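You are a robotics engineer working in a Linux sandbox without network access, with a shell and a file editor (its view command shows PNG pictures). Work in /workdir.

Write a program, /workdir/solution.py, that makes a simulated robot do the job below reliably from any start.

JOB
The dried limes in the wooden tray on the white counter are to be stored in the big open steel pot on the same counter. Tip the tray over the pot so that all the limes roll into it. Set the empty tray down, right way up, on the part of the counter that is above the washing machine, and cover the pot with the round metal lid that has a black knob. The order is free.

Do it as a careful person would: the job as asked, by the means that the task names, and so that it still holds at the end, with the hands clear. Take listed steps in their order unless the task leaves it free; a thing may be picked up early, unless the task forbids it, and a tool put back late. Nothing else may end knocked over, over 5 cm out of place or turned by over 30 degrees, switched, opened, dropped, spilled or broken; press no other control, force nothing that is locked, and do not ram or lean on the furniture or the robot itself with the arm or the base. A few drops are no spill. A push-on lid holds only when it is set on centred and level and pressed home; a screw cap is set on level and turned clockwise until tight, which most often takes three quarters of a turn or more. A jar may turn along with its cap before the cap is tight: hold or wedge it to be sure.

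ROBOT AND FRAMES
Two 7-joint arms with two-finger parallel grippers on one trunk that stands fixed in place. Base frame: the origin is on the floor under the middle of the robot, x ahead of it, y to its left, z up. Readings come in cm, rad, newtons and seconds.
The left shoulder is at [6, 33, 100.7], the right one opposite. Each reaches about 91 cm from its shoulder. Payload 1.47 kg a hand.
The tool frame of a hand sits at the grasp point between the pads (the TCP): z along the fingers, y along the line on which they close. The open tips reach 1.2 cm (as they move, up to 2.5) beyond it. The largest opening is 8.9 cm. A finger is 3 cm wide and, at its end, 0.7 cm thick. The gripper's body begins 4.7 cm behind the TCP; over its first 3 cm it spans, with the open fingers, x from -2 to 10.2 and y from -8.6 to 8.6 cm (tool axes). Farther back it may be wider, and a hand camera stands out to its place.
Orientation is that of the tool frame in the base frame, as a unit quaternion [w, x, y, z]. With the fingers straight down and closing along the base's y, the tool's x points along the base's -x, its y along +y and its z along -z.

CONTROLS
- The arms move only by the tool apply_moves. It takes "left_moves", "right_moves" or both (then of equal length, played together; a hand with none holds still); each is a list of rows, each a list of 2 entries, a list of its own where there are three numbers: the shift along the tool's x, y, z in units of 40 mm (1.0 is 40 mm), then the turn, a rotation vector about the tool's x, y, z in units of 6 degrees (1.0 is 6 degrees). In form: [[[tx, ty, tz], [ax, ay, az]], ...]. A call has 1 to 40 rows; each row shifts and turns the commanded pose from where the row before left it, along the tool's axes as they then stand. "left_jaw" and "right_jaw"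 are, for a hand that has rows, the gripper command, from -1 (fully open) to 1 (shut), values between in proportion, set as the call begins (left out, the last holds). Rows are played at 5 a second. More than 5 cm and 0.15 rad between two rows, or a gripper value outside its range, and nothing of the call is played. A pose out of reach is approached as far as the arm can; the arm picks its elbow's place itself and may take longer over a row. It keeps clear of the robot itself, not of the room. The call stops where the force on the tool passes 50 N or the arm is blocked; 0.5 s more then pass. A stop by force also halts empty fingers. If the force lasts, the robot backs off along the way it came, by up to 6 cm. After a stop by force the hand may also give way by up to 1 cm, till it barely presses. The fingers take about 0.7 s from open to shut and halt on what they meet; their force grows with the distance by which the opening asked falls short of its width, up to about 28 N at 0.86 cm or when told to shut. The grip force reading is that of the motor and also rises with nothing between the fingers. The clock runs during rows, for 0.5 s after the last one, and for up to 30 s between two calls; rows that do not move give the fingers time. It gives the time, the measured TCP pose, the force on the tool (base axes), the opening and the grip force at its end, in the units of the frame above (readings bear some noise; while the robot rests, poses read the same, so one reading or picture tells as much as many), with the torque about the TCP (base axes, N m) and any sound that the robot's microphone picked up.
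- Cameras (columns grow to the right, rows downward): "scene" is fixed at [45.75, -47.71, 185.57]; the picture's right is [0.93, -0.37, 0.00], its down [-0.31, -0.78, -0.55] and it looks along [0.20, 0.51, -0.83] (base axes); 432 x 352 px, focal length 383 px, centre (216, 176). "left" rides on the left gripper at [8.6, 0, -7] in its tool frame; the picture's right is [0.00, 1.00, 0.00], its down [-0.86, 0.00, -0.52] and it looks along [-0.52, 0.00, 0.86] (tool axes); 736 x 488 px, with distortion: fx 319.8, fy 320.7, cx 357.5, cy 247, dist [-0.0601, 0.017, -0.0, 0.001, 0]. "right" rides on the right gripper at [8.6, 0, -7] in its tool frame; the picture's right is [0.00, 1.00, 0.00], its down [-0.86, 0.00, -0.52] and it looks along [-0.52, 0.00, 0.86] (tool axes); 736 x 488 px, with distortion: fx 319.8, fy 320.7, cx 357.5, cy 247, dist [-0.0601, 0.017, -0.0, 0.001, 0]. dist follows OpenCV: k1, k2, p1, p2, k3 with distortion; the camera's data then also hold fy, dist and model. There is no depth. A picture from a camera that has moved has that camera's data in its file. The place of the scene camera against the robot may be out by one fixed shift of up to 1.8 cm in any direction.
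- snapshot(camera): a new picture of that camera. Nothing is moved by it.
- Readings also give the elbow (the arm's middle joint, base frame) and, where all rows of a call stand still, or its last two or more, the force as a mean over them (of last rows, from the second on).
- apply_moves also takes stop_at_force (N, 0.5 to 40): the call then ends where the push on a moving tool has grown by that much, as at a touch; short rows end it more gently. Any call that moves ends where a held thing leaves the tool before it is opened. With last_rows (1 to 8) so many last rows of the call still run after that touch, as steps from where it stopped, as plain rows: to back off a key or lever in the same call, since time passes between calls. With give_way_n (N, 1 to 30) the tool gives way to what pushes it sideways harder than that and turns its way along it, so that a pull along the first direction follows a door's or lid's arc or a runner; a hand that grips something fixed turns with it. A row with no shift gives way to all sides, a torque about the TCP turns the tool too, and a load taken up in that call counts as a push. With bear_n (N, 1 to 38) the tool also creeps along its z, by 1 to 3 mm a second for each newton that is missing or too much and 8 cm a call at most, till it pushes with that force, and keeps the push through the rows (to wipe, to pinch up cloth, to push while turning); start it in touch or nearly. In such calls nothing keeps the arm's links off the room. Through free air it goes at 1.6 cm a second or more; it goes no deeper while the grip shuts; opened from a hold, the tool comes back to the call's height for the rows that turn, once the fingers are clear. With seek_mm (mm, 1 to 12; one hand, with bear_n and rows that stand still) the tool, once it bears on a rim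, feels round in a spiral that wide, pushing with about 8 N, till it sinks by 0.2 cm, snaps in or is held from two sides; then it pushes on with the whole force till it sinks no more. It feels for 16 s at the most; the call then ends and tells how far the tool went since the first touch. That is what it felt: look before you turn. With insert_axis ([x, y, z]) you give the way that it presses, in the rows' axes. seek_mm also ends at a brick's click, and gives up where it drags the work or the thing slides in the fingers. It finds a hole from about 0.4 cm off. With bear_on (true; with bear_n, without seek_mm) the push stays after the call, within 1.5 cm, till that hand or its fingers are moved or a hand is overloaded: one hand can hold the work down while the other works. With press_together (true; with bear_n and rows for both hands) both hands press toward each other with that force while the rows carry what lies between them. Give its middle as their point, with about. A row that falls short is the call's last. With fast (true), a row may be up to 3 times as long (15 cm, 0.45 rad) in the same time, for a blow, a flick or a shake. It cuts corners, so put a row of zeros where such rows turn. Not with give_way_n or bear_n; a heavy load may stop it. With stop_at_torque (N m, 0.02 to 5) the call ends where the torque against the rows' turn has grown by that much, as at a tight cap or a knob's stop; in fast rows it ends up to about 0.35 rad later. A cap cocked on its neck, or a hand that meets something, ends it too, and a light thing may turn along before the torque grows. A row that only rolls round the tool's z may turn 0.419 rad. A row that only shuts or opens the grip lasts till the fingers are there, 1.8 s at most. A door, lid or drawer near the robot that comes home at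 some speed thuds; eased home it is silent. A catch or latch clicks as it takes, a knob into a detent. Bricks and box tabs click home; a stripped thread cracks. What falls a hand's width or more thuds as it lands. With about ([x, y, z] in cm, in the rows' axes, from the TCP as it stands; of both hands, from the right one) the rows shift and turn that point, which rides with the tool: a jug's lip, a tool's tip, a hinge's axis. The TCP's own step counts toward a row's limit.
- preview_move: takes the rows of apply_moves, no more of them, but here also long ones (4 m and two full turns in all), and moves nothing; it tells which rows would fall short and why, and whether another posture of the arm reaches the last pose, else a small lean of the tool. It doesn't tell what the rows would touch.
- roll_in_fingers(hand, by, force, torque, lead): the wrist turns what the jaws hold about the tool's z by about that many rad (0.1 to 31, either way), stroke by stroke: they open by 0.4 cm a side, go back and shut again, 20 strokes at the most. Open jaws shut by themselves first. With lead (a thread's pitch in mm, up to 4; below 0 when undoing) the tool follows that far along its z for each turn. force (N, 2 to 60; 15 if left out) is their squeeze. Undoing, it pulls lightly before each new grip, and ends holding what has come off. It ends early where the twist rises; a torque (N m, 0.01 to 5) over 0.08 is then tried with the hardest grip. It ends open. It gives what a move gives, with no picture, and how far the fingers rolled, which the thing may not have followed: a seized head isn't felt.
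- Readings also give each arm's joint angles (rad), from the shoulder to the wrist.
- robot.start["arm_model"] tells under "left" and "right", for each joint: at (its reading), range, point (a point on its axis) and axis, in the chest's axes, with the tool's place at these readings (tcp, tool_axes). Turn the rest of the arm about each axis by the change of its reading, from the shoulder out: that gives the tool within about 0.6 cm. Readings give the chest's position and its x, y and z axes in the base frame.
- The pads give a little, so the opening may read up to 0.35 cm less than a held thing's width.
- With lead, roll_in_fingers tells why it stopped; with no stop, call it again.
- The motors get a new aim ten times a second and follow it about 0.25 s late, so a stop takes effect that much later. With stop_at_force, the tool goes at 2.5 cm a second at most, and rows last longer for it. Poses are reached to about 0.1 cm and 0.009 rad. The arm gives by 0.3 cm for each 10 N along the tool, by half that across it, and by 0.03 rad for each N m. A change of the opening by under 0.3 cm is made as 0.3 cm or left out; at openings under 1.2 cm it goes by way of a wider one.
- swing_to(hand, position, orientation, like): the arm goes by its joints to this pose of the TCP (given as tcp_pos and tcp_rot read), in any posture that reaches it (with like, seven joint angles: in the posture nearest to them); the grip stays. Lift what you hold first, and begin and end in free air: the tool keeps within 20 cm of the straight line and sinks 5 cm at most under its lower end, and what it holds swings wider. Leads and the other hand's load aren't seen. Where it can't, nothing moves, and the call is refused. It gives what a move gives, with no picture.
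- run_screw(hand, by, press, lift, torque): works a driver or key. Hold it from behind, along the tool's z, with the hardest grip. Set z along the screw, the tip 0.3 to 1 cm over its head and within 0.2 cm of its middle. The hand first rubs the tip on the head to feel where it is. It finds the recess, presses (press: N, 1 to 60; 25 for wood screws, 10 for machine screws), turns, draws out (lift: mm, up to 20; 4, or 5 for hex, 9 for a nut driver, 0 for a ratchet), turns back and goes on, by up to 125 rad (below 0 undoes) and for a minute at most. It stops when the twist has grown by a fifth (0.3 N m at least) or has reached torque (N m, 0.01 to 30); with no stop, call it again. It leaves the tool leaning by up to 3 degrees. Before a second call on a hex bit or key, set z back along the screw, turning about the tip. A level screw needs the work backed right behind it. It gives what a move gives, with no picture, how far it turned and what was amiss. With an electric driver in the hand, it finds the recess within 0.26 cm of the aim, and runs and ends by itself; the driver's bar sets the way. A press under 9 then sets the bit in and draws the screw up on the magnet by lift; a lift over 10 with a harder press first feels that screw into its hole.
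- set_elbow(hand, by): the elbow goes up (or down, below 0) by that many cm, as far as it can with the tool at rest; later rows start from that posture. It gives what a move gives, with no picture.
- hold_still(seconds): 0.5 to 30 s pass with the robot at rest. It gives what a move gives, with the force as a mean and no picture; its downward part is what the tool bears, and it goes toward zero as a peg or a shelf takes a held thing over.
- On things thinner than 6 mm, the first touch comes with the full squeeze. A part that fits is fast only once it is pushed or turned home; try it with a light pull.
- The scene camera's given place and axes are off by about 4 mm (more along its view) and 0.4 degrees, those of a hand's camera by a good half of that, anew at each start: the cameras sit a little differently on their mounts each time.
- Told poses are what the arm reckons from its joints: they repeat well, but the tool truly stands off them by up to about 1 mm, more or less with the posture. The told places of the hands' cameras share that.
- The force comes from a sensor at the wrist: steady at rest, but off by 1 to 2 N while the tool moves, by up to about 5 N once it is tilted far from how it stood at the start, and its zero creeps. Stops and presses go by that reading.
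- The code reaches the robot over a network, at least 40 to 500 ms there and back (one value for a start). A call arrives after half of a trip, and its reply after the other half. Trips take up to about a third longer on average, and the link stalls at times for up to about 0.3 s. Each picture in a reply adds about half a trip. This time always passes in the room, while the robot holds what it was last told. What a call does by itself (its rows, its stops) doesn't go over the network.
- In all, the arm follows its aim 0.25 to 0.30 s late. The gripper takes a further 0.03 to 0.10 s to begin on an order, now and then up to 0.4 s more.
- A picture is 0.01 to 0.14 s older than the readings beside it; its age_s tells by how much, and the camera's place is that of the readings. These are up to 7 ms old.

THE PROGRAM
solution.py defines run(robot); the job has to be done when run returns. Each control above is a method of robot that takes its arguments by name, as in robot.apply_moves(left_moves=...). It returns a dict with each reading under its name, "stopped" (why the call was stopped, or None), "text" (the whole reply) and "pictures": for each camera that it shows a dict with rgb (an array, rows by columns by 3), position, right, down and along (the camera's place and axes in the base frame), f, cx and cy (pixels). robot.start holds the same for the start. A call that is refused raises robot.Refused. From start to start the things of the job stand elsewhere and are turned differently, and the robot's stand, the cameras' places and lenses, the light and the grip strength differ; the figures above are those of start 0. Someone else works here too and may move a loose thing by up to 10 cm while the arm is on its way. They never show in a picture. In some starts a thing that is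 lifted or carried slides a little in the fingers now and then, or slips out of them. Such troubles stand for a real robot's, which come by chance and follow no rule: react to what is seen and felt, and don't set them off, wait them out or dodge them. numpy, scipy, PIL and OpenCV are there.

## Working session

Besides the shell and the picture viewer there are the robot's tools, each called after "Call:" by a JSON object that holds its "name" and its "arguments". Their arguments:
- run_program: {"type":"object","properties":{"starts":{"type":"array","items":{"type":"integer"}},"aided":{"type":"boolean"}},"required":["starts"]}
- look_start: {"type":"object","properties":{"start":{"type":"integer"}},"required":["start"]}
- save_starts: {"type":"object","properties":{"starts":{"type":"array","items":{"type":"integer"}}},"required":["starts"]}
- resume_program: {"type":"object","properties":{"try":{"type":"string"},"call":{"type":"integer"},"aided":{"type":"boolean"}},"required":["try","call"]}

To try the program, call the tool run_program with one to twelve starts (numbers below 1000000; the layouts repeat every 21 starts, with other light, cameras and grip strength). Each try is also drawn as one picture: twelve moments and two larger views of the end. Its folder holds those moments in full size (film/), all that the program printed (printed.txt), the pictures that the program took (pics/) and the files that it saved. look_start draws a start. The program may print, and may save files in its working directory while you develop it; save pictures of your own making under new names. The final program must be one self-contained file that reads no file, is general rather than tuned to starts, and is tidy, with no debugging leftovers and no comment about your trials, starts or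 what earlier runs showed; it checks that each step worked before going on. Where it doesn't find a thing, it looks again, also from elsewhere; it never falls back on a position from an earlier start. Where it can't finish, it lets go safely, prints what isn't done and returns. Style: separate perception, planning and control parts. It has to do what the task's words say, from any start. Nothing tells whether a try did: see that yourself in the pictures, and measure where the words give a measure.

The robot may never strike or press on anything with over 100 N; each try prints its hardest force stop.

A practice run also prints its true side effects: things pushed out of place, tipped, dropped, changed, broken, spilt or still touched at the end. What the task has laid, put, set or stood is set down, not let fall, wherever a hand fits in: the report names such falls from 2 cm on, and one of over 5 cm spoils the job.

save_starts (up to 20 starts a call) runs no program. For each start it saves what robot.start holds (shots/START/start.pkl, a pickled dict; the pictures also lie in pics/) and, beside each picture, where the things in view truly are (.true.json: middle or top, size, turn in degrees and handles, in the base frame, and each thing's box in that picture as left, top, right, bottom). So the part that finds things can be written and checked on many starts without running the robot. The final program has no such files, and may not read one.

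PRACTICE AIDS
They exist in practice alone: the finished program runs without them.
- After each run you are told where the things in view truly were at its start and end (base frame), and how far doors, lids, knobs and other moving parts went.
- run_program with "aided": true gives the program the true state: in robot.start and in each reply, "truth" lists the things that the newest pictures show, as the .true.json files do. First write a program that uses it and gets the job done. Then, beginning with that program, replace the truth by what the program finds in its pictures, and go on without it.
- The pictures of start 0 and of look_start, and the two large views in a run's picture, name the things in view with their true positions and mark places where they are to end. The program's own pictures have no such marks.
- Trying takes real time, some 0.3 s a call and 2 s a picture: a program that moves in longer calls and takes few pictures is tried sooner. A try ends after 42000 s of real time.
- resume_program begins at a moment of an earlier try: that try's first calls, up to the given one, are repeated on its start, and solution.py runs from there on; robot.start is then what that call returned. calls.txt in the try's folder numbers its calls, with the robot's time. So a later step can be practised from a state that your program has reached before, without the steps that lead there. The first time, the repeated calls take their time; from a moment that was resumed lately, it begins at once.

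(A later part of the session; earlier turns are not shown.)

```bash
cd /workdir && cat build.sh && cat src/a_head.py && cat src/c_plan.py
```

```text
#!/bin/sh
# build.sh [extra dev files]
cd /workdir; cat src/a_head.py src/b_see.py src/c_plan.py src/d_move.py src/e_job.py "$@" > solution.py; python3 -m py_compile solution.py
"""Tip the dried limes into the steel pot, set the tray down above the washing machine and cover the pot.

Lengths are in cm, angles in degrees (joints in rad), and poses are 4 x 4 matrices in the base frame.
The file has four parts: perception, planning, control and the steps of the job.
"""
import contextlib
import functools
import itertools
from collections import namedtuple

import cv2
import numpy as np
from scipy.spatial.transform import Rotation

# Sizes of the things. Where they stand is found in the pictures.
COUNTER_Z = 87.5
COUNTER_DEPTH = 50.0
WASHER_HALF_WIDTH = 30.5
WASHER_DOOR_RADIUS = 22.5
POT_RADIUS, POT_RIM_RADIUS, POT_HEIGHT = 11.5, 11.2, 13.0
POT_RIM_Z = COUNTER_Z + POT_HEIGHT
TRAY_HALF = np.array([11.0, 13.5])
TRAY_HEIGHT, TRAY_CORNER, TRAY_WALL, TRAY_FLARE = 4.0, 2.5, 0.32, 0.5
LID_RADIUS, LID_EDGE_HEIGHT = 11.7, 0.8
KNOB_RADIUS, KNOB_TOP, KNOB_THICKNESS = 1.73, 4.9, 1.0
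LIME_RADIUS = 1.5

# The hand, in the tool frame.
FULL_OPENING = 8.87
CAMERA_PLACE = np.array([8.6, 0.0, -7.0])
CAMERA_AXES = np.array([[0.0, 1.0, 0.0], [-0.856, 0.0, -0.517], [-0.517, 0.0, 0.856]]).T
UP = np.array([0.0, 0.0, 1.0])


class Setback(Exception):
    """A step did not work; the job looks again and goes on from what it sees."""


def turn(axis, degrees):
    matrix = np.eye(4)
    matrix[:3, :3] = Rotation.from_euler(axis, degrees, degrees=True).as_matrix()
    return matrix


def shift(x=0.0, y=0.0, z=0.0):
    matrix = np.eye(4)
    matrix[:3, 3] = x, y, z
    return matrix


def pose_of(position, axes):
    matrix = shift(*position)
    matrix[:3, :3] = axes
    return matrix


def inverse(pose):
    return pose_of(-pose[:3, :3].T @ pose[:3, 3], pose[:3, :3].T)


def moved(pose, offset):
    """The pose shifted along the base axes."""
    return shift(*offset) @ pose


def gap_between(first, second):
    return np.linalg.norm(first[:3, 3] - second[:3, 3])


def level_offset(first, second):
    """The level vector from the first pose to the second."""
    return (second[:3, 3] - first[:3, 3]) * [1, 1, 0]


def unit(vector):
    return vector / (np.linalg.norm(vector) + 1e-9)


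def tilt_of(pose):
    return np.degrees(np.arccos(np.clip(pose[2, 2], -1, 1)))


def apply(pose, points):
    return np.asarray(points, float) @ pose[:3, :3].T + pose[:3, 3]


def rotation_between(first, second):
    """Rotation vector (rad), in the first pose's axes, that leads to the second."""
    return Rotation.from_matrix(first[:3, :3].T @ second[:3, :3]).as_rotvec()


def bearing(vector):
    return np.degrees(np.arctan2(vector[1], vector[0]))


def yaw_of(pose):
    return bearing(pose[:2, 0])


def wrapped(degrees, period=360.0):
    return (degrees + period / 2) % period - period / 2


def circle(radius, z=0.0, count=90):
    angles = np.linspace(0, 2 * np.pi, count, endpoint=False)
    return np.column_stack([radius * np.cos(angles), radius * np.sin(angles), np.full(count, z)])


def tray_ring(z, count=120):
    """Evenly spaced points round the tray's wall at a height, in the tray's frame."""
    arcs = circle(TRAY_CORNER, z, 64)[:, :2] @ turn("z", -360 / 128)[:2, :2]
    ring = arcs + np.sign(arcs) * (TRAY_HALF - TRAY_CORNER)
    ring = np.vstack([ring, ring[:1]])
    along = np.r_[0, np.cumsum(np.linalg.norm(np.diff(ring, axis=0), axis=1))]
    stations = np.linspace(0, along[-1], count, endpoint=False)
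    ring = np.column_stack([np.interp(stations, along, ring[:, k]) for k in (0, 1)])
    return np.column_stack([ring * (1 - TRAY_FLARE * (1 - z / TRAY_HEIGHT) / TRAY_HALF), np.full(count, z)])


def box_points(x, y, z, count=2):
    return np.array(list(itertools.product(*(np.linspace(*span, count) for span in (x, y, z)))))


TRAY_RIM, TRAY_FOOT = tray_ring(TRAY_HEIGHT), tray_ring(0.2)

POT_HANDLES = np.array([(side * x, y, -2.1) for side in (-1, 1) for x in (12.2, 13.0, 13.8, 14.65)
                        for y in (np.linspace(-2.6, 2.6, 7) if x > 14 else (-2.7, 2.7))])
POT_HULL = np.vstack([circle(POT_RADIUS), circle(POT_RADIUS, -POT_HEIGHT)])


# ------------------------------------------------------------------------------------------------ planning

ARM_LENGTH, WRIST_TO_TCP, WRIST_OFFSET = 64.9, 24.7, 7.6
HAND_BODY = np.vstack([box_points((-1.5, 1.5), (-2.0, 2.0), (-4.0, 2.5), 3),
                       box_points((-3.5, 3.5), (-6.5, 6.5), (-18.0, -5.0), 6),
                       box_points((7.0, 10.2), (-2.5, 2.5), (-10.0, -5.0), 3)])
TRAY_BODY = np.vstack([tray_ring(z) for z in (0.0, 2.0, TRAY_HEIGHT)]
                      + [tray_ring(0.0) * scale for scale in (0.9, 0.8, 0.6, 0.4, 0.2)])
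LID_BODY = np.vstack([circle(LID_RADIUS, 0.5), circle(9.0, 1.5), circle(KNOB_RADIUS, KNOB_TOP, 12)])
SPOUT = np.array([*(TRAY_CORNER * (1 - np.sqrt(0.5)) - TRAY_HALF), TRAY_HEIGHT])
SPOUT_BEARING = -135.0
CARRY_Z, TRAVEL_Z = POT_RIM_Z + 3.0, POT_RIM_Z + 10.0

# The pour, by tilt: its heading against the arm's line to the pot, and how far the spout is past the pot's middle.
POUR_TILTS = [0, 30, 55, 70, 90, 105, 125]
POUR_HEADINGS = [-70, -75, -95, -104, -114, -119, -124]
POUR_REACHES = [-6.0, -4.0, 0.5, 0.5, -1.5, -2.0, -2.0]
POUR_CLEARANCE = 2.0


class ArmModel:
    """Kinematics of one arm."""

    def __init__(self, start, side):
        model = start["arm_model"][side]
        chest = pose_of(start["chest position"], np.array(start["chest axes"]).T)
        self.zero = np.array(model["at"])
        self.limits = np.array(model["range"]).T + [[0.05], [-0.05]]
        self.points = apply(chest, model["point"])
        self.axes = np.array([unit(chest[:3, :3] @ axis) for axis in model["axis"]])
        self.tool = chest @ pose_of(model["tcp"], Rotation.from_matrix(np.array(model["tool_axes"]).T).as_matrix())
        self.shoulder = apply(chest, [6.0, 33.0 if side == "left" else -33.0, 0.0])

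    def forward(self, joints):
        """The tool's pose, and a point on and the direction of each joint's axis."""
        carried, points, axes = np.eye(4), [], []
        for point, axis, angle in zip(self.points, self.axes, joints - self.zero):
            points.append(apply(carried, point))
            axes.append(carried[:3, :3] @ axis)
            rotation = Rotation.from_rotvec(axis * angle).as_matrix()
            carried = carried @ pose_of(point - rotation @ point, rotation)
        return carried @ self.tool, np.array(points), np.array(axes)

    def working_posture(self, pose):
        """Joint angles for the pose with the elbow up and the wrist unwound."""
        joints = np.array([0.0, -0.5, 0.0, 2.0, 0.0, 0.6, 0.0])
        for _ in range(60):
            tool, points, axes = self.forward(joints)
            error = np.r_[(pose - tool)[:3, 3] / 30, tool[:3, :3] @ rotation_between(tool, pose)]
            if np.linalg.norm(error) < 1e-3:
                break
            jacobian = np.vstack([np.cross(axes, tool[:3, 3] - points).T / 30, axes.T])
            step = jacobian.T @ np.linalg.solve(jacobian @ jacobian.T + 2e-3 * np.eye(6), error)
            joints = np.clip(joints + step * min(1, 0.4 / np.abs(step).max()), *self.limits)
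        return joints

    def spare_reach(self, *poses):
        """How far the arm is from being stretched out, at the worst of the poses."""
        poses = np.array(poses)
        wrist = poses[:, :3, 3] - WRIST_TO_TCP * poses[:, :3, 2] - self.shoulder
        along = np.sum(wrist * poses[:, :3, 2], axis=1)
        across = np.sqrt(np.maximum(np.sum(wrist ** 2, axis=1) - along ** 2, 0))
        return ARM_LENGTH - np.hypot(along, across - WRIST_OFFSET).max()

    def bearing_to(self, pose):
        return bearing(pose[:3, 3] - self.shoulder)


def hand_pose(position, heading, lean):
    """Fingers leaning from straight down toward the heading and closing level, with the camera on top."""
    return shift(*position) @ turn("z", heading) @ turn("y", -lean) @ turn("x", 180)


def viewpoint(eye, heading, lean):
    return hand_pose(eye, heading, lean) @ shift(*-CAMERA_PLACE)


def at_height(pose, z):
    return moved(pose, UP * (z - pose[2, 3]))


def facing(model, pose):
    """The place of the pose, level and turned along the arm's line to it."""
    return shift(*pose[:3, 3]) @ turn("z", model.bearing_to(pose))


def pot_clearance(points, pot):
    """Least distance from the points to the pot's wall and handles."""
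    local = apply(inverse(pot), points)
    to_wall = np.hypot(np.hypot(local[:, 0], local[:, 1]) - POT_RIM_RADIUS, np.maximum(local[:, 2], 0)).min() - 0.3
    return min(to_wall, np.linalg.norm(local[:, None] - POT_HANDLES, axis=2).min() - 0.6)


def shaft_clearance(points, pot):
    """The same for points that go straight up or down past the pot; below zero if one is over it."""
    local = apply(inverse(pot), points)[:, :2]
    return min(np.linalg.norm(local, axis=1).min() - POT_RADIUS,
               np.linalg.norm(local[:, None] - POT_HANDLES[:, :2], axis=2).min() - 0.6)


def sidestep(points, pot, wanted):
    """The level shift away from the pot after which the points can go straight up."""
    away = unit((points.mean(axis=0) - pot[:3, 3]) * [1, 1, 0])
    return next((away * length for length in np.arange(0, 7, 0.5)
                 if shaft_clearance(points + away * length, pot) >= wanted), away * 7)


def tipped_tray(tilt, height):
    """The tray tipped by its spout corner, in a frame at the middle of the pot's rim with x along the pour."""
    return (shift(np.interp(tilt, POUR_TILTS, POUR_REACHES), 0, height) @ turn("y", tilt)
            @ turn("z", -SPOUT_BEARING) @ shift(*-SPOUT))


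@functools.cache
def spout_heights():
    """For each tilt, the least height of the spout over the rim at which the tray stays clear of the pot."""
    def clear(tilt, height):
        return pot_clearance(apply(tipped_tray(tilt, height), TRAY_BODY), turn("z", 90)) >= POUR_CLEARANCE

    tilts = np.arange(0.0, POUR_TILTS[-1] + 1, 5)
    return tilts, [next((h + 0.25 for h in np.arange(7, -4.6, -0.25) if not clear(tilt, h)), -4.5) for tilt in tilts]


class Pour:
    """Tray poses that tip it over the pot, headed so that the arm has reach to spare."""

    def __init__(self, model, pot, grip):
        def spare_reach(extra):
            return model.spare_reach(*(turned_tray @ grip for turned_tray in self._poses(extra, POUR_TILTS + [40])))

        self.frame = facing(model, pot)
        self.extra = max(range(-24, 25, 4), key=lambda extra: min(2.5, spare_reach(extra)) - 0.02 * abs(extra))
        self.spare_reach = spare_reach(self.extra)

    def _poses(self, extra, tilts):
        return [self.frame @ turn("z", extra + np.interp(tilt, POUR_TILTS, POUR_HEADINGS))
                @ tipped_tray(tilt, np.interp(tilt, *spout_heights())) for tilt in tilts]

    def path(self, first, last, step=1.0):
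        return self._poses(self.extra, np.linspace(first, last, int(abs(last - first) / step) + 1))


def tray_grips(model, tray, pot):
    """Poses of the hand in the tray's frame, astride its left end wall at several places, best first."""
    def spare_reach(grip):
        return min(1.0, model.spare_reach(tray @ grip, moved(tray @ grip, UP * 12)), Pour(model, pot, grip).spare_reach)

    for along in (-0.5, -3.5, 2.0, -5.5):
        yield max((hand_pose((along, TRAY_HALF[1] - 0.25, 3.3), 0, lean) for lean in (25, 32, 39, 46, 53)),
                  key=spare_reach)


def distance_to_tray(tray, point):
    outside = np.abs(apply(inverse(tray), point)[:2]) - (TRAY_HALF - TRAY_CORNER)
    return np.linalg.norm(np.maximum(outside, 0)) - TRAY_CORNER


def tray_place(model, grip, pot, washer, obstacles, blocked):
    """The free place in reach at which most of the tray is over the washing machine, or None.

    Obstacles are pairs of a point and the radius that has to stay free round it; blocked places are not tried again.
    """
    places = []
    for yaw, half_depth, half_width in ((0, *TRAY_HALF), (90, *TRAY_HALF[::-1])):
        for x in np.arange(washer.front + half_depth + 4, washer.front + COUNTER_DEPTH - half_depth - 6, 1.5):
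            for y in np.arange(half_width + 2 - WASHER_HALF_WIDTH, WASHER_HALF_WIDTH, 0.5):
                overhang = max(0, abs(y) + half_width - WASHER_HALF_WIDTH) / half_width
                places.append((overhang + 0.006 * abs(x - washer.front - 20), x, washer.middle + y, yaw))
    for _, x, y, yaw in sorted(places):
        tray = shift(x, y, COUNTER_Z) @ turn("z", yaw)
        if (distance_to_tray(tray, pot[:3, 3]) > POT_RADIUS + 1.5
                and all(distance_to_tray(tray, point) > radius for point, radius in obstacles)
                and all(np.linalg.norm(tray[:3, 3] - point) > 5 for point in blocked)
                and model.spare_reach(tray @ grip, moved(tray @ grip, UP * 17)) > 1.5
                and shaft_clearance(apply(tray, TRAY_RIM), pot) > 1.5
                and pot_clearance(apply(tray @ grip, HAND_BODY), pot) > 3.0):
            return tray
    return None


def grip_slip(first, second):
    """How far the tray's wall has sunk out of the fingers, and how far it has turned in them."""
    return second[2, 3] - first[2, 3], np.degrees(np.linalg.norm(rotation_between(first, second)))


def pinch(lean, height):
    """Pose of the hand round a small thing at the origin, with the pads' low corners at that height."""
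    return hand_pose([0.5, 0, height] - apply(hand_pose((0, 0, 0), 0, lean), [-1.5, 0, 2.3]), 0, lean)


def knob_grip(model, *places):
    """Pose of the hand in the lid's frame, leaning just enough to reach all the places."""
    def spare_reach(grip):
        return model.spare_reach(*(moved(facing(model, place) @ grip, UP * height)
                                   for place in places for height in (0, 5)))

    return max((pinch(lean, KNOB_TOP - 1.8) for lean in range(55, 76, 4)), key=lambda grip: min(spare_reach(grip), 2.5))


def lime_grip(model, lime, pot, obstacles):
    """Pose of the hand round a lime on the counter, clear of the pot and the obstacles' points, or None."""
    place = facing(model, shift(lime[0], lime[1], COUNTER_Z))
    open_hand = np.vstack([HAND_BODY, box_points((-1.5, 1.5), (-3.3, 3.3), (-2.0, 2.3), 3)])
    options = itertools.product(range(-90, 91, 15), range(10, 66, 11))
    for heading, lean in sorted(options, key=lambda option: abs(option[0]) + option[1]):
        hand = place @ turn("z", heading) @ pinch(lean, 0.5)
        points = np.vstack([apply(moved(hand, UP * height), open_hand) for height in (0, 4, 8)])
        if (model.spare_reach(hand, at_height(hand, TRAVEL_Z)) > 1.0 and pot_clearance(points, pot) > 0.5
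                and np.linalg.norm(points[:, None] - obstacles, axis=2).min() > 0.8):
            return hand
    return None
```

```bash
cd /workdir && cat src/b_see.py
```

```text
# ---------------------------------------------------------------------------------------------- perception

Fit = namedtuple("Fit", "pose values support seen")
Washer = namedtuple("Washer", "front middle")
SEARCH_X, SEARCH_Y = (45.0, 112.0), (-65.0, 70.0)

# A shape is a list of outlines: stacked rings, and the channel, outward sign and clear strength of their edge.
POT_SHAPE = [(circle(POT_RIM_RADIUS)[None], ("grey", 0, 0.05))]
LID_SHAPE = [(circle(LID_RADIUS, LID_EDGE_HEIGHT)[None], ("grey", 0, 0.05)),
             (np.array([circle(KNOB_RADIUS, z, 30) for z in (KNOB_TOP - 0.1, KNOB_TOP - KNOB_THICKNESS)]),
              ("grey", 1, 0.1))]
TRAY_SHAPE = [(np.array([TRAY_RIM, TRAY_FOOT]), ("brown", -1, 0.012))]


class View:
    """A picture from a hand's camera, with its geometry and a mask of what the fingers leave free."""

    def __init__(self, picture, opening):
        self.position = np.array(picture["position"], float)
        axes = np.array([picture["right"], picture["down"], picture["along"]], float).T
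        self.axes = Rotation.from_matrix(axes).as_matrix()
        self.focal = np.array([picture["f"], picture.get("fy", picture["f"])], float)
        self.centre = np.array([picture["cx"], picture["cy"]], float)
        self.distortion = np.array(picture.get("dist", [0.0] * 5), float)
        self.rgb = self._balanced(cv2.GaussianBlur(np.asarray(picture["rgb"], np.float32), (0, 0), 0.8))
        self.grey = np.log(self.rgb.mean(axis=2) + 10)
        red, green, blue = np.moveaxis(self.rgb, 2, 0)
        self.brown = np.minimum(np.minimum(red - green, green - blue) / (red + green + blue + 20), 0.09)
        self.free = self._free_of_fingers(opening)

    @staticmethod
    def _balanced(rgb):
        """Takes out the colour cast and the brightness, going by the light and nearly grey surfaces."""
        pixels = rgb[::4, ::4].reshape(-1, 3)
        level = pixels.mean(axis=1)
        neutral = (np.ptp(pixels, axis=1) < 0.2 * level) & (pixels.max(axis=1) < 250) & (level > 25)
        if neutral.sum() < 200:
            return rgb
        light = pixels[neutral & (level >= np.median(level[neutral]))]
        return (rgb * 190 / np.median(light, axis=0)).astype(np.float32)

    def _free_of_fingers(self, opening):
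        free = np.ones(self.grey.shape, np.float32)
        free[-22:] = 0
        half, tip = opening / 2, 2.6 - 1.2 * (opening / FULL_OPENING) ** 2
        finger = box_points((-1.6, 1.6), (half - 0.15, half + 1.1), (tip - 4.5, tip))
        link = np.vstack([box_points((-1.0, 1.7), (half + 0.1, half + 1.9), (tip - 4.5, tip - 3.2)),
                          box_points((0.0, 1.7), (1.6 + 0.25 * half, 5.0 + 0.5 * half), (-4.6, -4.0))])
        for part, side in itertools.product((finger, link), (-1, 1)):
            pixels = self._pixels((part * [1, side, 1] - CAMERA_PLACE) @ CAMERA_AXES)
            cv2.fillConvexPoly(free, cv2.convexHull(pixels.astype(np.int32)), 0)
        return free

    def _pixels(self, local):
        depth = np.maximum(local[..., 2], 1e-2)
        x, y = np.clip(local[..., 0] / depth, -3, 3), np.clip(local[..., 1] / depth, -3, 3)
        k1, k2, p1, p2, k3 = self.distortion
        r2 = np.minimum(x * x + y * y, 4)
        gain = 1 + k1 * r2 + k2 * r2 ** 2 + k3 * r2 ** 3
        bent = [x * gain + 2 * p1 * x * y + p2 * (r2 + 2 * x * x), y * gain + p1 * (r2 + 2 * y * y) + 2 * p2 * x * y]
        return np.stack(bent, axis=-1) * self.focal + self.centre

    def project(self, points):
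        return self._pixels((np.asarray(points, float) - self.position) @ self.axes)

    @staticmethod
    def read(image, pixels, border=cv2.BORDER_REPLICATE):
        pixels = np.atleast_2d(pixels[..., 0]).astype(np.float32), np.atleast_2d(pixels[..., 1]).astype(np.float32)
        return cv2.remap(image, *pixels, cv2.INTER_LINEAR, borderMode=border)

    def sample(self, image, points):
        return self.read(image, self.project(points))

    def sees(self, points):
        return self.read(self.free, self.project(points), cv2.BORDER_CONSTANT) > 0.99


class Grid:
    """Points on a plane: a level one at a height, or with upright=True the one at that x, over y and z."""

    def __init__(self, first, second, level, cell=0.4, upright=False):
        a, b = np.meshgrid(np.arange(*first, cell), np.arange(*second, cell), indexing="ij")
        c = np.full_like(a, level)
        self.points = np.stack([c, a, b] if upright else [a, b, c], axis=-1)
        self.cell = cell

    def edges(self, view):
        """Edge directions as doubled angles, with a length near 1 at any clear edge."""
        grey = cv2.GaussianBlur(view.sample(view.grey, self.points), (0, 0), 0.7)
        first, second = np.gradient(grey, self.cell)
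        seen = cv2.erode(view.sees(self.points).astype(np.uint8), np.ones((5, 5), np.uint8))
        return seen * (first + 1j * second) ** 2 / (first ** 2 + second ** 2 + 0.04 ** 2)

    def match(self, edges, points, normals):
        """For each cell, how much of an outline centred there lies on edges of the right direction."""
        half = int(np.abs(points).max() / self.cell) + 2
        kernel = np.zeros((2 * half + 1,) * 2, complex)
        cells = np.round(points / self.cell).astype(int) + half
        np.add.at(kernel, tuple(cells.T), (normals[:, 0] + 1j * normals[:, 1]) ** 2 / len(points))
        return sum(cv2.filter2D(part(edges).copy(), -1, part(kernel).copy(), borderType=cv2.BORDER_CONSTANT)
                   for part in (np.real, np.imag))

    def rings(self, view, radius):
        ring = circle(1.0, count=240)[:, :2]
        return self.match(self.edges(view), ring * radius, ring)

    def best(self, score):
        cell = np.unravel_index(np.argmax(score), score.shape)
        return self.points[cell], score[cell]


def disc(radius):
    return cv2.getStructuringElement(cv2.MORPH_ELLIPSE, (2 * int(radius) + 1,) * 2)


def outward_normals(pixels):
    tangent = np.roll(pixels, -1, axis=0) - np.roll(pixels, 1, axis=0)
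    normals = tangent[:, ::-1] * [1, -1] / (np.linalg.norm(tangent, axis=1, keepdims=True) + 1e-9)
    return normals * np.sign(np.sum(normals * (pixels - pixels.mean(axis=0))))


def silhouette(view, rings):
    """Of matching points on stacked rings, those that lie outermost in the picture, and the normals there."""
    pixels = view.project(rings)
    normals = outward_normals(pixels[0])
    outermost = np.argmax(np.sum(pixels * normals, axis=2), axis=0)
    return (outermost, np.arange(len(normals))), normals


def nearest_edges(view, channel, polarity, pixels, normals, span):
    """Offset (px) and strength of the best edge along each normal; polarity is the sign outward, 0 for either."""
    steps = np.arange(-span - 1, span + 1.1, 0.5)
    along = normals[:, ::-1] * [1, -1]
    line = pixels[:, None] + steps[None, :, None] * normals[:, None]
    profile = sum(view.read(channel, line + k * along[:, None]) for k in (-1.5, 0, 1.5)) / 3
    slope = np.gradient(profile, 0.5, axis=1)
    slope = slope * polarity if polarity else np.abs(slope)
    peak = np.argmax((slope * np.exp(-0.5 * (steps / span) ** 2))[:, 1:-1], axis=1) + 1
    before, strength, after = (slope[np.arange(len(peak)), peak + k] for k in (-1, 0, 1))
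    fine = np.clip(0.5 * (before - after) / np.minimum(before - 2 * strength + after, -1e-9), -1, 1)
    seen = view.read(view.free, line, cv2.BORDER_CONSTANT).min(axis=1) > 0.99
    return steps[peak] + 0.5 * fine, strength, seen


def outline_errors(view, outline, rings_at, values, span):
    """For one outline in one view: offsets to the edges, their slopes by the values, edge strength and visibility."""
    channel, polarity, clear_edge = outline
    rings = rings_at(values)
    chosen, normals = silhouette(view, rings)
    pixels = view.project(rings[chosen])
    offsets, strength, seen = nearest_edges(view, getattr(view, channel), polarity, pixels, normals, span)
    slopes = np.column_stack([np.sum((view.project(rings_at(values + nudge)[chosen]) - pixels) * normals, axis=1)
                              for nudge in np.eye(len(values)) * 0.01]) / 0.01
    return offsets, slopes, np.clip(strength / clear_edge, 0, 1), seen


def fit_shape(views, shape, pose_at, values, spans=(6, 4, 3, 2, 2)):
    """Adjusts values until the outlines of the shape, put at pose_at(values), lie on edges in the views."""
    values = np.array(values, float)
    for span in spans:
        parts = [outline_errors(view, outline, lambda v: apply(pose_at(v), rings), values, span)
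                 for view in views for rings, outline in shape]
        offsets, slopes, strength, seen = (np.concatenate(column) for column in zip(*parts))
        step = np.zeros(len(values))
        for _ in range(6):
            weight = seen * strength / (1 + ((offsets - slopes @ step) / (0.4 * span)) ** 2)
            step = np.linalg.solve((slopes.T * weight) @ slopes + 2 * np.eye(len(values)),
                                   (slopes.T * weight) @ offsets)
        values += step
    agree = seen & (strength > 0.5) & (np.abs(offsets - slopes @ step) < 2.0)
    return Fit(pose_at(values), values, agree.sum() / max(seen.sum(), 1), seen.mean())


def fit_level(view, shape, guess, spans=(6, 4, 3, 2, 2)):
    """Pose of a thing that stands level at the guessed height, or None. Its known size corrects the view's scale."""
    def pose_at(v):
        return shift(*v[:3]) @ guess @ turn("z", v[3] if shape is TRAY_SHAPE else 0)

    fit = fit_shape([view], shape, pose_at, np.zeros(4), spans)
    if fit.support < 0.65 or fit.seen < 0.3 or abs(fit.pose[2, 3] - guess[2, 3]) > 1.6:
        return None
    fit.pose[2, 3] = guess[2, 3]
    return fit.pose


def handle_scores(view, pots):
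    """For each pose of the pot, how much of the better seen of its two handles lies on thin dark lines in the picture."""
    thin_and_dark = cv2.morphologyEx(view.grey, cv2.MORPH_BLACKHAT, np.ones((15, 15), np.uint8))
    thin_and_dark = cv2.dilate(np.minimum(thin_and_dark / 0.6, 1), np.ones((3, 3), np.uint8))
    handles = np.array([apply(pot, POT_HANDLES) for pot in pots])
    return (view.sample(thin_and_dark, handles) * view.sees(handles)).reshape(len(pots), 2, -1).mean(axis=2).max(axis=1)


def find_pot(view):
    """Pose of the middle of the open pot's rim, with x along its handles, or None."""
    grid = Grid(SEARCH_X, SEARCH_Y, POT_RIM_Z)
    guess, score = grid.best(grid.rings(view, POT_RIM_RADIUS))
    pot = fit_level(view, POT_SHAPE, shift(*guess)) if score > 0.45 else None
    if pot is None:
        return None
    turned = [pot @ turn("z", yaw) for yaw in range(-90, 90, 3)]
    return turned[np.argmax(handle_scores(view, turned))]


def pot_stands_at(view, pot):
    """Tells by its handles whether the pot, even if covered, is still there."""
    nearby = [pot @ shift(x, y) @ turn("z", yaw)
              for x, y, yaw in itertools.product((-0.4, 0, 0.4), (-0.4, 0, 0.4), (-3, 0, 3))]
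    return handle_scores(view, nearby).max() > 0.75


def knob_contrast(view, grid):
    """How much darker than nearly all of its surround a spot of a knob's size is, at each cell."""
    grey = view.sample(view.grey, grid.points)
    inner = cv2.dilate(grey, disc(1.0 / grid.cell))
    cells = np.round(circle(4.6, count=12)[:, :2] / grid.cell).astype(int)
    around = np.sort([np.roll(grey, tuple(cell), axis=(0, 1)) for cell in cells], axis=0)[2]
    return ((around - inner) * view.sees(grid.points)).astype(np.float32)


def find_lid(view):
    """Pose of the middle of the lid's underside, if it lies level on the counter or on the pot, or None."""
    for rest_z in (COUNTER_Z, POT_RIM_Z):
        grid = Grid(SEARCH_X, SEARCH_Y, rest_z + LID_EDGE_HEIGHT)
        darkness = knob_contrast(view, Grid(SEARCH_X, SEARCH_Y, rest_z + KNOB_TOP - 0.4))
        has_knob = np.clip(cv2.dilate(darkness, disc(2)) / 0.5, 0, 1)
        guess, score = grid.best(grid.rings(view, LID_RADIUS) * has_knob)
        lid = fit_level(view, LID_SHAPE, shift(*guess[:2], rest_z), (9, 6, 4, 3, 3)) if score > 0.3 else None
        if lid is not None:
            return lid
    return None


def fit_flat_tray(view, guess):
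    return fit_level(view, TRAY_SHAPE, guess, (20, 14, 9, 6, 4, 3, 3))


def find_tray(view):
    """Pose of the middle of the tray's underside, if it stands flat on the counter, or None."""
    grid = Grid(SEARCH_X, SEARCH_Y, COUNTER_Z + TRAY_HEIGHT - 0.5)
    wood = ((view.sample(view.brown, grid.points) > 0.04) & view.sees(grid.points)).astype(np.uint8)
    wood = cv2.morphologyEx(wood, cv2.MORPH_OPEN, np.ones((5, 5), np.uint8))
    _, labels, stats, _ = cv2.connectedComponentsWithStats(wood)
    for label in np.flatnonzero(stats[1:, cv2.CC_STAT_AREA] * grid.cell ** 2 > 350) + 1:
        middle, (length, width), angle = cv2.minAreaRect(grid.points[labels == label][:, :2].astype(np.float32))
        for yaw in (angle, angle + 90) if length < width else (angle + 90, angle):
            tray = fit_flat_tray(view, shift(*middle, COUNTER_Z) @ turn("z", wrapped(yaw - 30, 180) + 30))
            if tray is not None:
                return tray
    return None


def held_tray(view, hand, grip):
    """The hand's pose in the tray's frame, as a view from aside shows it now, or None."""
    def grip_at(v):
        return grip @ turn("x", v[0]) @ turn("y", v[1]) @ shift(v[2], 0, v[3])

    def pose_at(v):
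        return moved(hand @ inverse(grip_at(v)), v[4] * unit(hand[:3, 3] - view.position))

    fit = fit_shape([view], TRAY_SHAPE, pose_at, np.zeros(5), (16, 12, 9, 6, 4, 3, 3))
    return grip_at(fit.values) if fit.support > 0.55 and fit.seen > 0.5 and abs(fit.values[4]) < 3 else None


def held_lid(view, hand, grip):
    """The hand's pose in the lid's frame, as the hand's own camera shows it now, or None."""
    def pose_at(v):
        return (hand @ inverse(grip) @ shift(v[0], v[1], v[2] + KNOB_TOP) @ turn("y", v[3]) @ shift(z=-KNOB_TOP))

    fit = fit_shape([view], LID_SHAPE, pose_at, np.zeros(4), (30, 20, 12, 8, 5, 4, 3))
    return inverse(fit.pose) @ hand if fit.support > 0.55 and fit.seen > 0.2 else None


def lime_evidence(view, tray):
    """The depth of the darkest spot of a lime's size in the tray; grain and cast shadows are long, and give none."""
    grid = Grid((-14, 14), (-16.5, 16.5), LIME_RADIUS, cell=0.2)
    points = apply(tray, grid.points)
    grey = cv2.GaussianBlur(view.sample(view.grey, points), (0, 0), 0.8)
    lines = np.ones((31, 1)), np.ones((1, 31)), np.eye(23), np.eye(23)[::-1]
    depth = np.min([cv2.morphologyEx(grey, cv2.MORPH_BLACKHAT, line.astype(np.uint8)) for line in lines], axis=0)
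    inside = np.all(np.abs(grid.points[..., :2]) < TRAY_HALF - 2.4, axis=-1) & view.sees(points)
    return np.max(cv2.GaussianBlur(depth, (0, 0), 2.5) * inside)


def pot_holds_limes(view, pot):
    grid = Grid((-10, 10), (-10, 10), LIME_RADIUS - POT_HEIGHT)
    brown = view.sample(view.brown, apply(pot, grid.points)) > 0.04
    return np.sum(brown & (np.linalg.norm(grid.points[..., :2], axis=-1) < 10)) * grid.cell ** 2 > 4


def find_strays(view, washer, hulls):
    """Middles of the limes that lie loose on the counter, outside the outlines of the given sets of points."""
    known = np.zeros(view.grey.shape, np.uint8)
    for hull in hulls:
        cv2.fillConvexPoly(known, cv2.convexHull(view.project(hull).astype(np.int32)), 1)
    loose = (view.brown > 0.045) & (view.grey < np.log(140)) & (cv2.dilate(known, disc(3)) == 0)
    grid = Grid((washer.front, washer.front + COUNTER_DEPTH), (washer.middle - 50, washer.middle + 48),
                COUNTER_Z + LIME_RADIUS, cell=0.2)
    patches = np.pad((view.sample(loose.astype(np.float32), grid.points) > 0.5) & view.sees(grid.points), 1)
    patches = cv2.morphologyEx(patches.astype(np.uint8), cv2.MORPH_CLOSE, disc(1))
    inset = cv2.distanceTransform(patches, cv2.DIST_L2, 5)[1:-1, 1:-1] * grid.cell
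    limes = []
    while inset.max() > 0.6 * LIME_RADIUS:
        middle, radius = grid.best(inset)
        inset[np.linalg.norm(grid.points - middle, axis=-1) < 1.7 * max(radius, LIME_RADIUS)] = 0
        if radius < 1.6 * LIME_RADIUS:
            limes.append(middle)
    return limes


def find_washer(view):
    """The x of the washing machine's front and the y of its middle, from its sides and round door, or None."""
    heights = np.arange(-30.0, 30.0, 0.5)
    sides = np.array([(side * WASHER_HALF_WIDTH, z) for side in (-1, 1) for z in heights])
    best, best_score = None, 0.5
    for front in np.arange(42.0, 72.0, 1.0):
        grid = Grid((-65.0, 75.0), (4.0, COUNTER_Z - 1), front, cell=0.7, upright=True)
        edges = grid.edges(view)
        ring = circle(1.0, count=200)[:, :2]
        score = (grid.match(edges, sides, np.tile([1.0, 0.0], (len(sides), 1)))
                 + grid.match(edges, ring * WASHER_DOOR_RADIUS, ring))
        middle, value = grid.best(score * (np.abs(grid.points[..., 2] - COUNTER_Z / 2) < 6))
        if value > best_score:
            best, best_score = Washer(front, middle[1]), value
    return best
```

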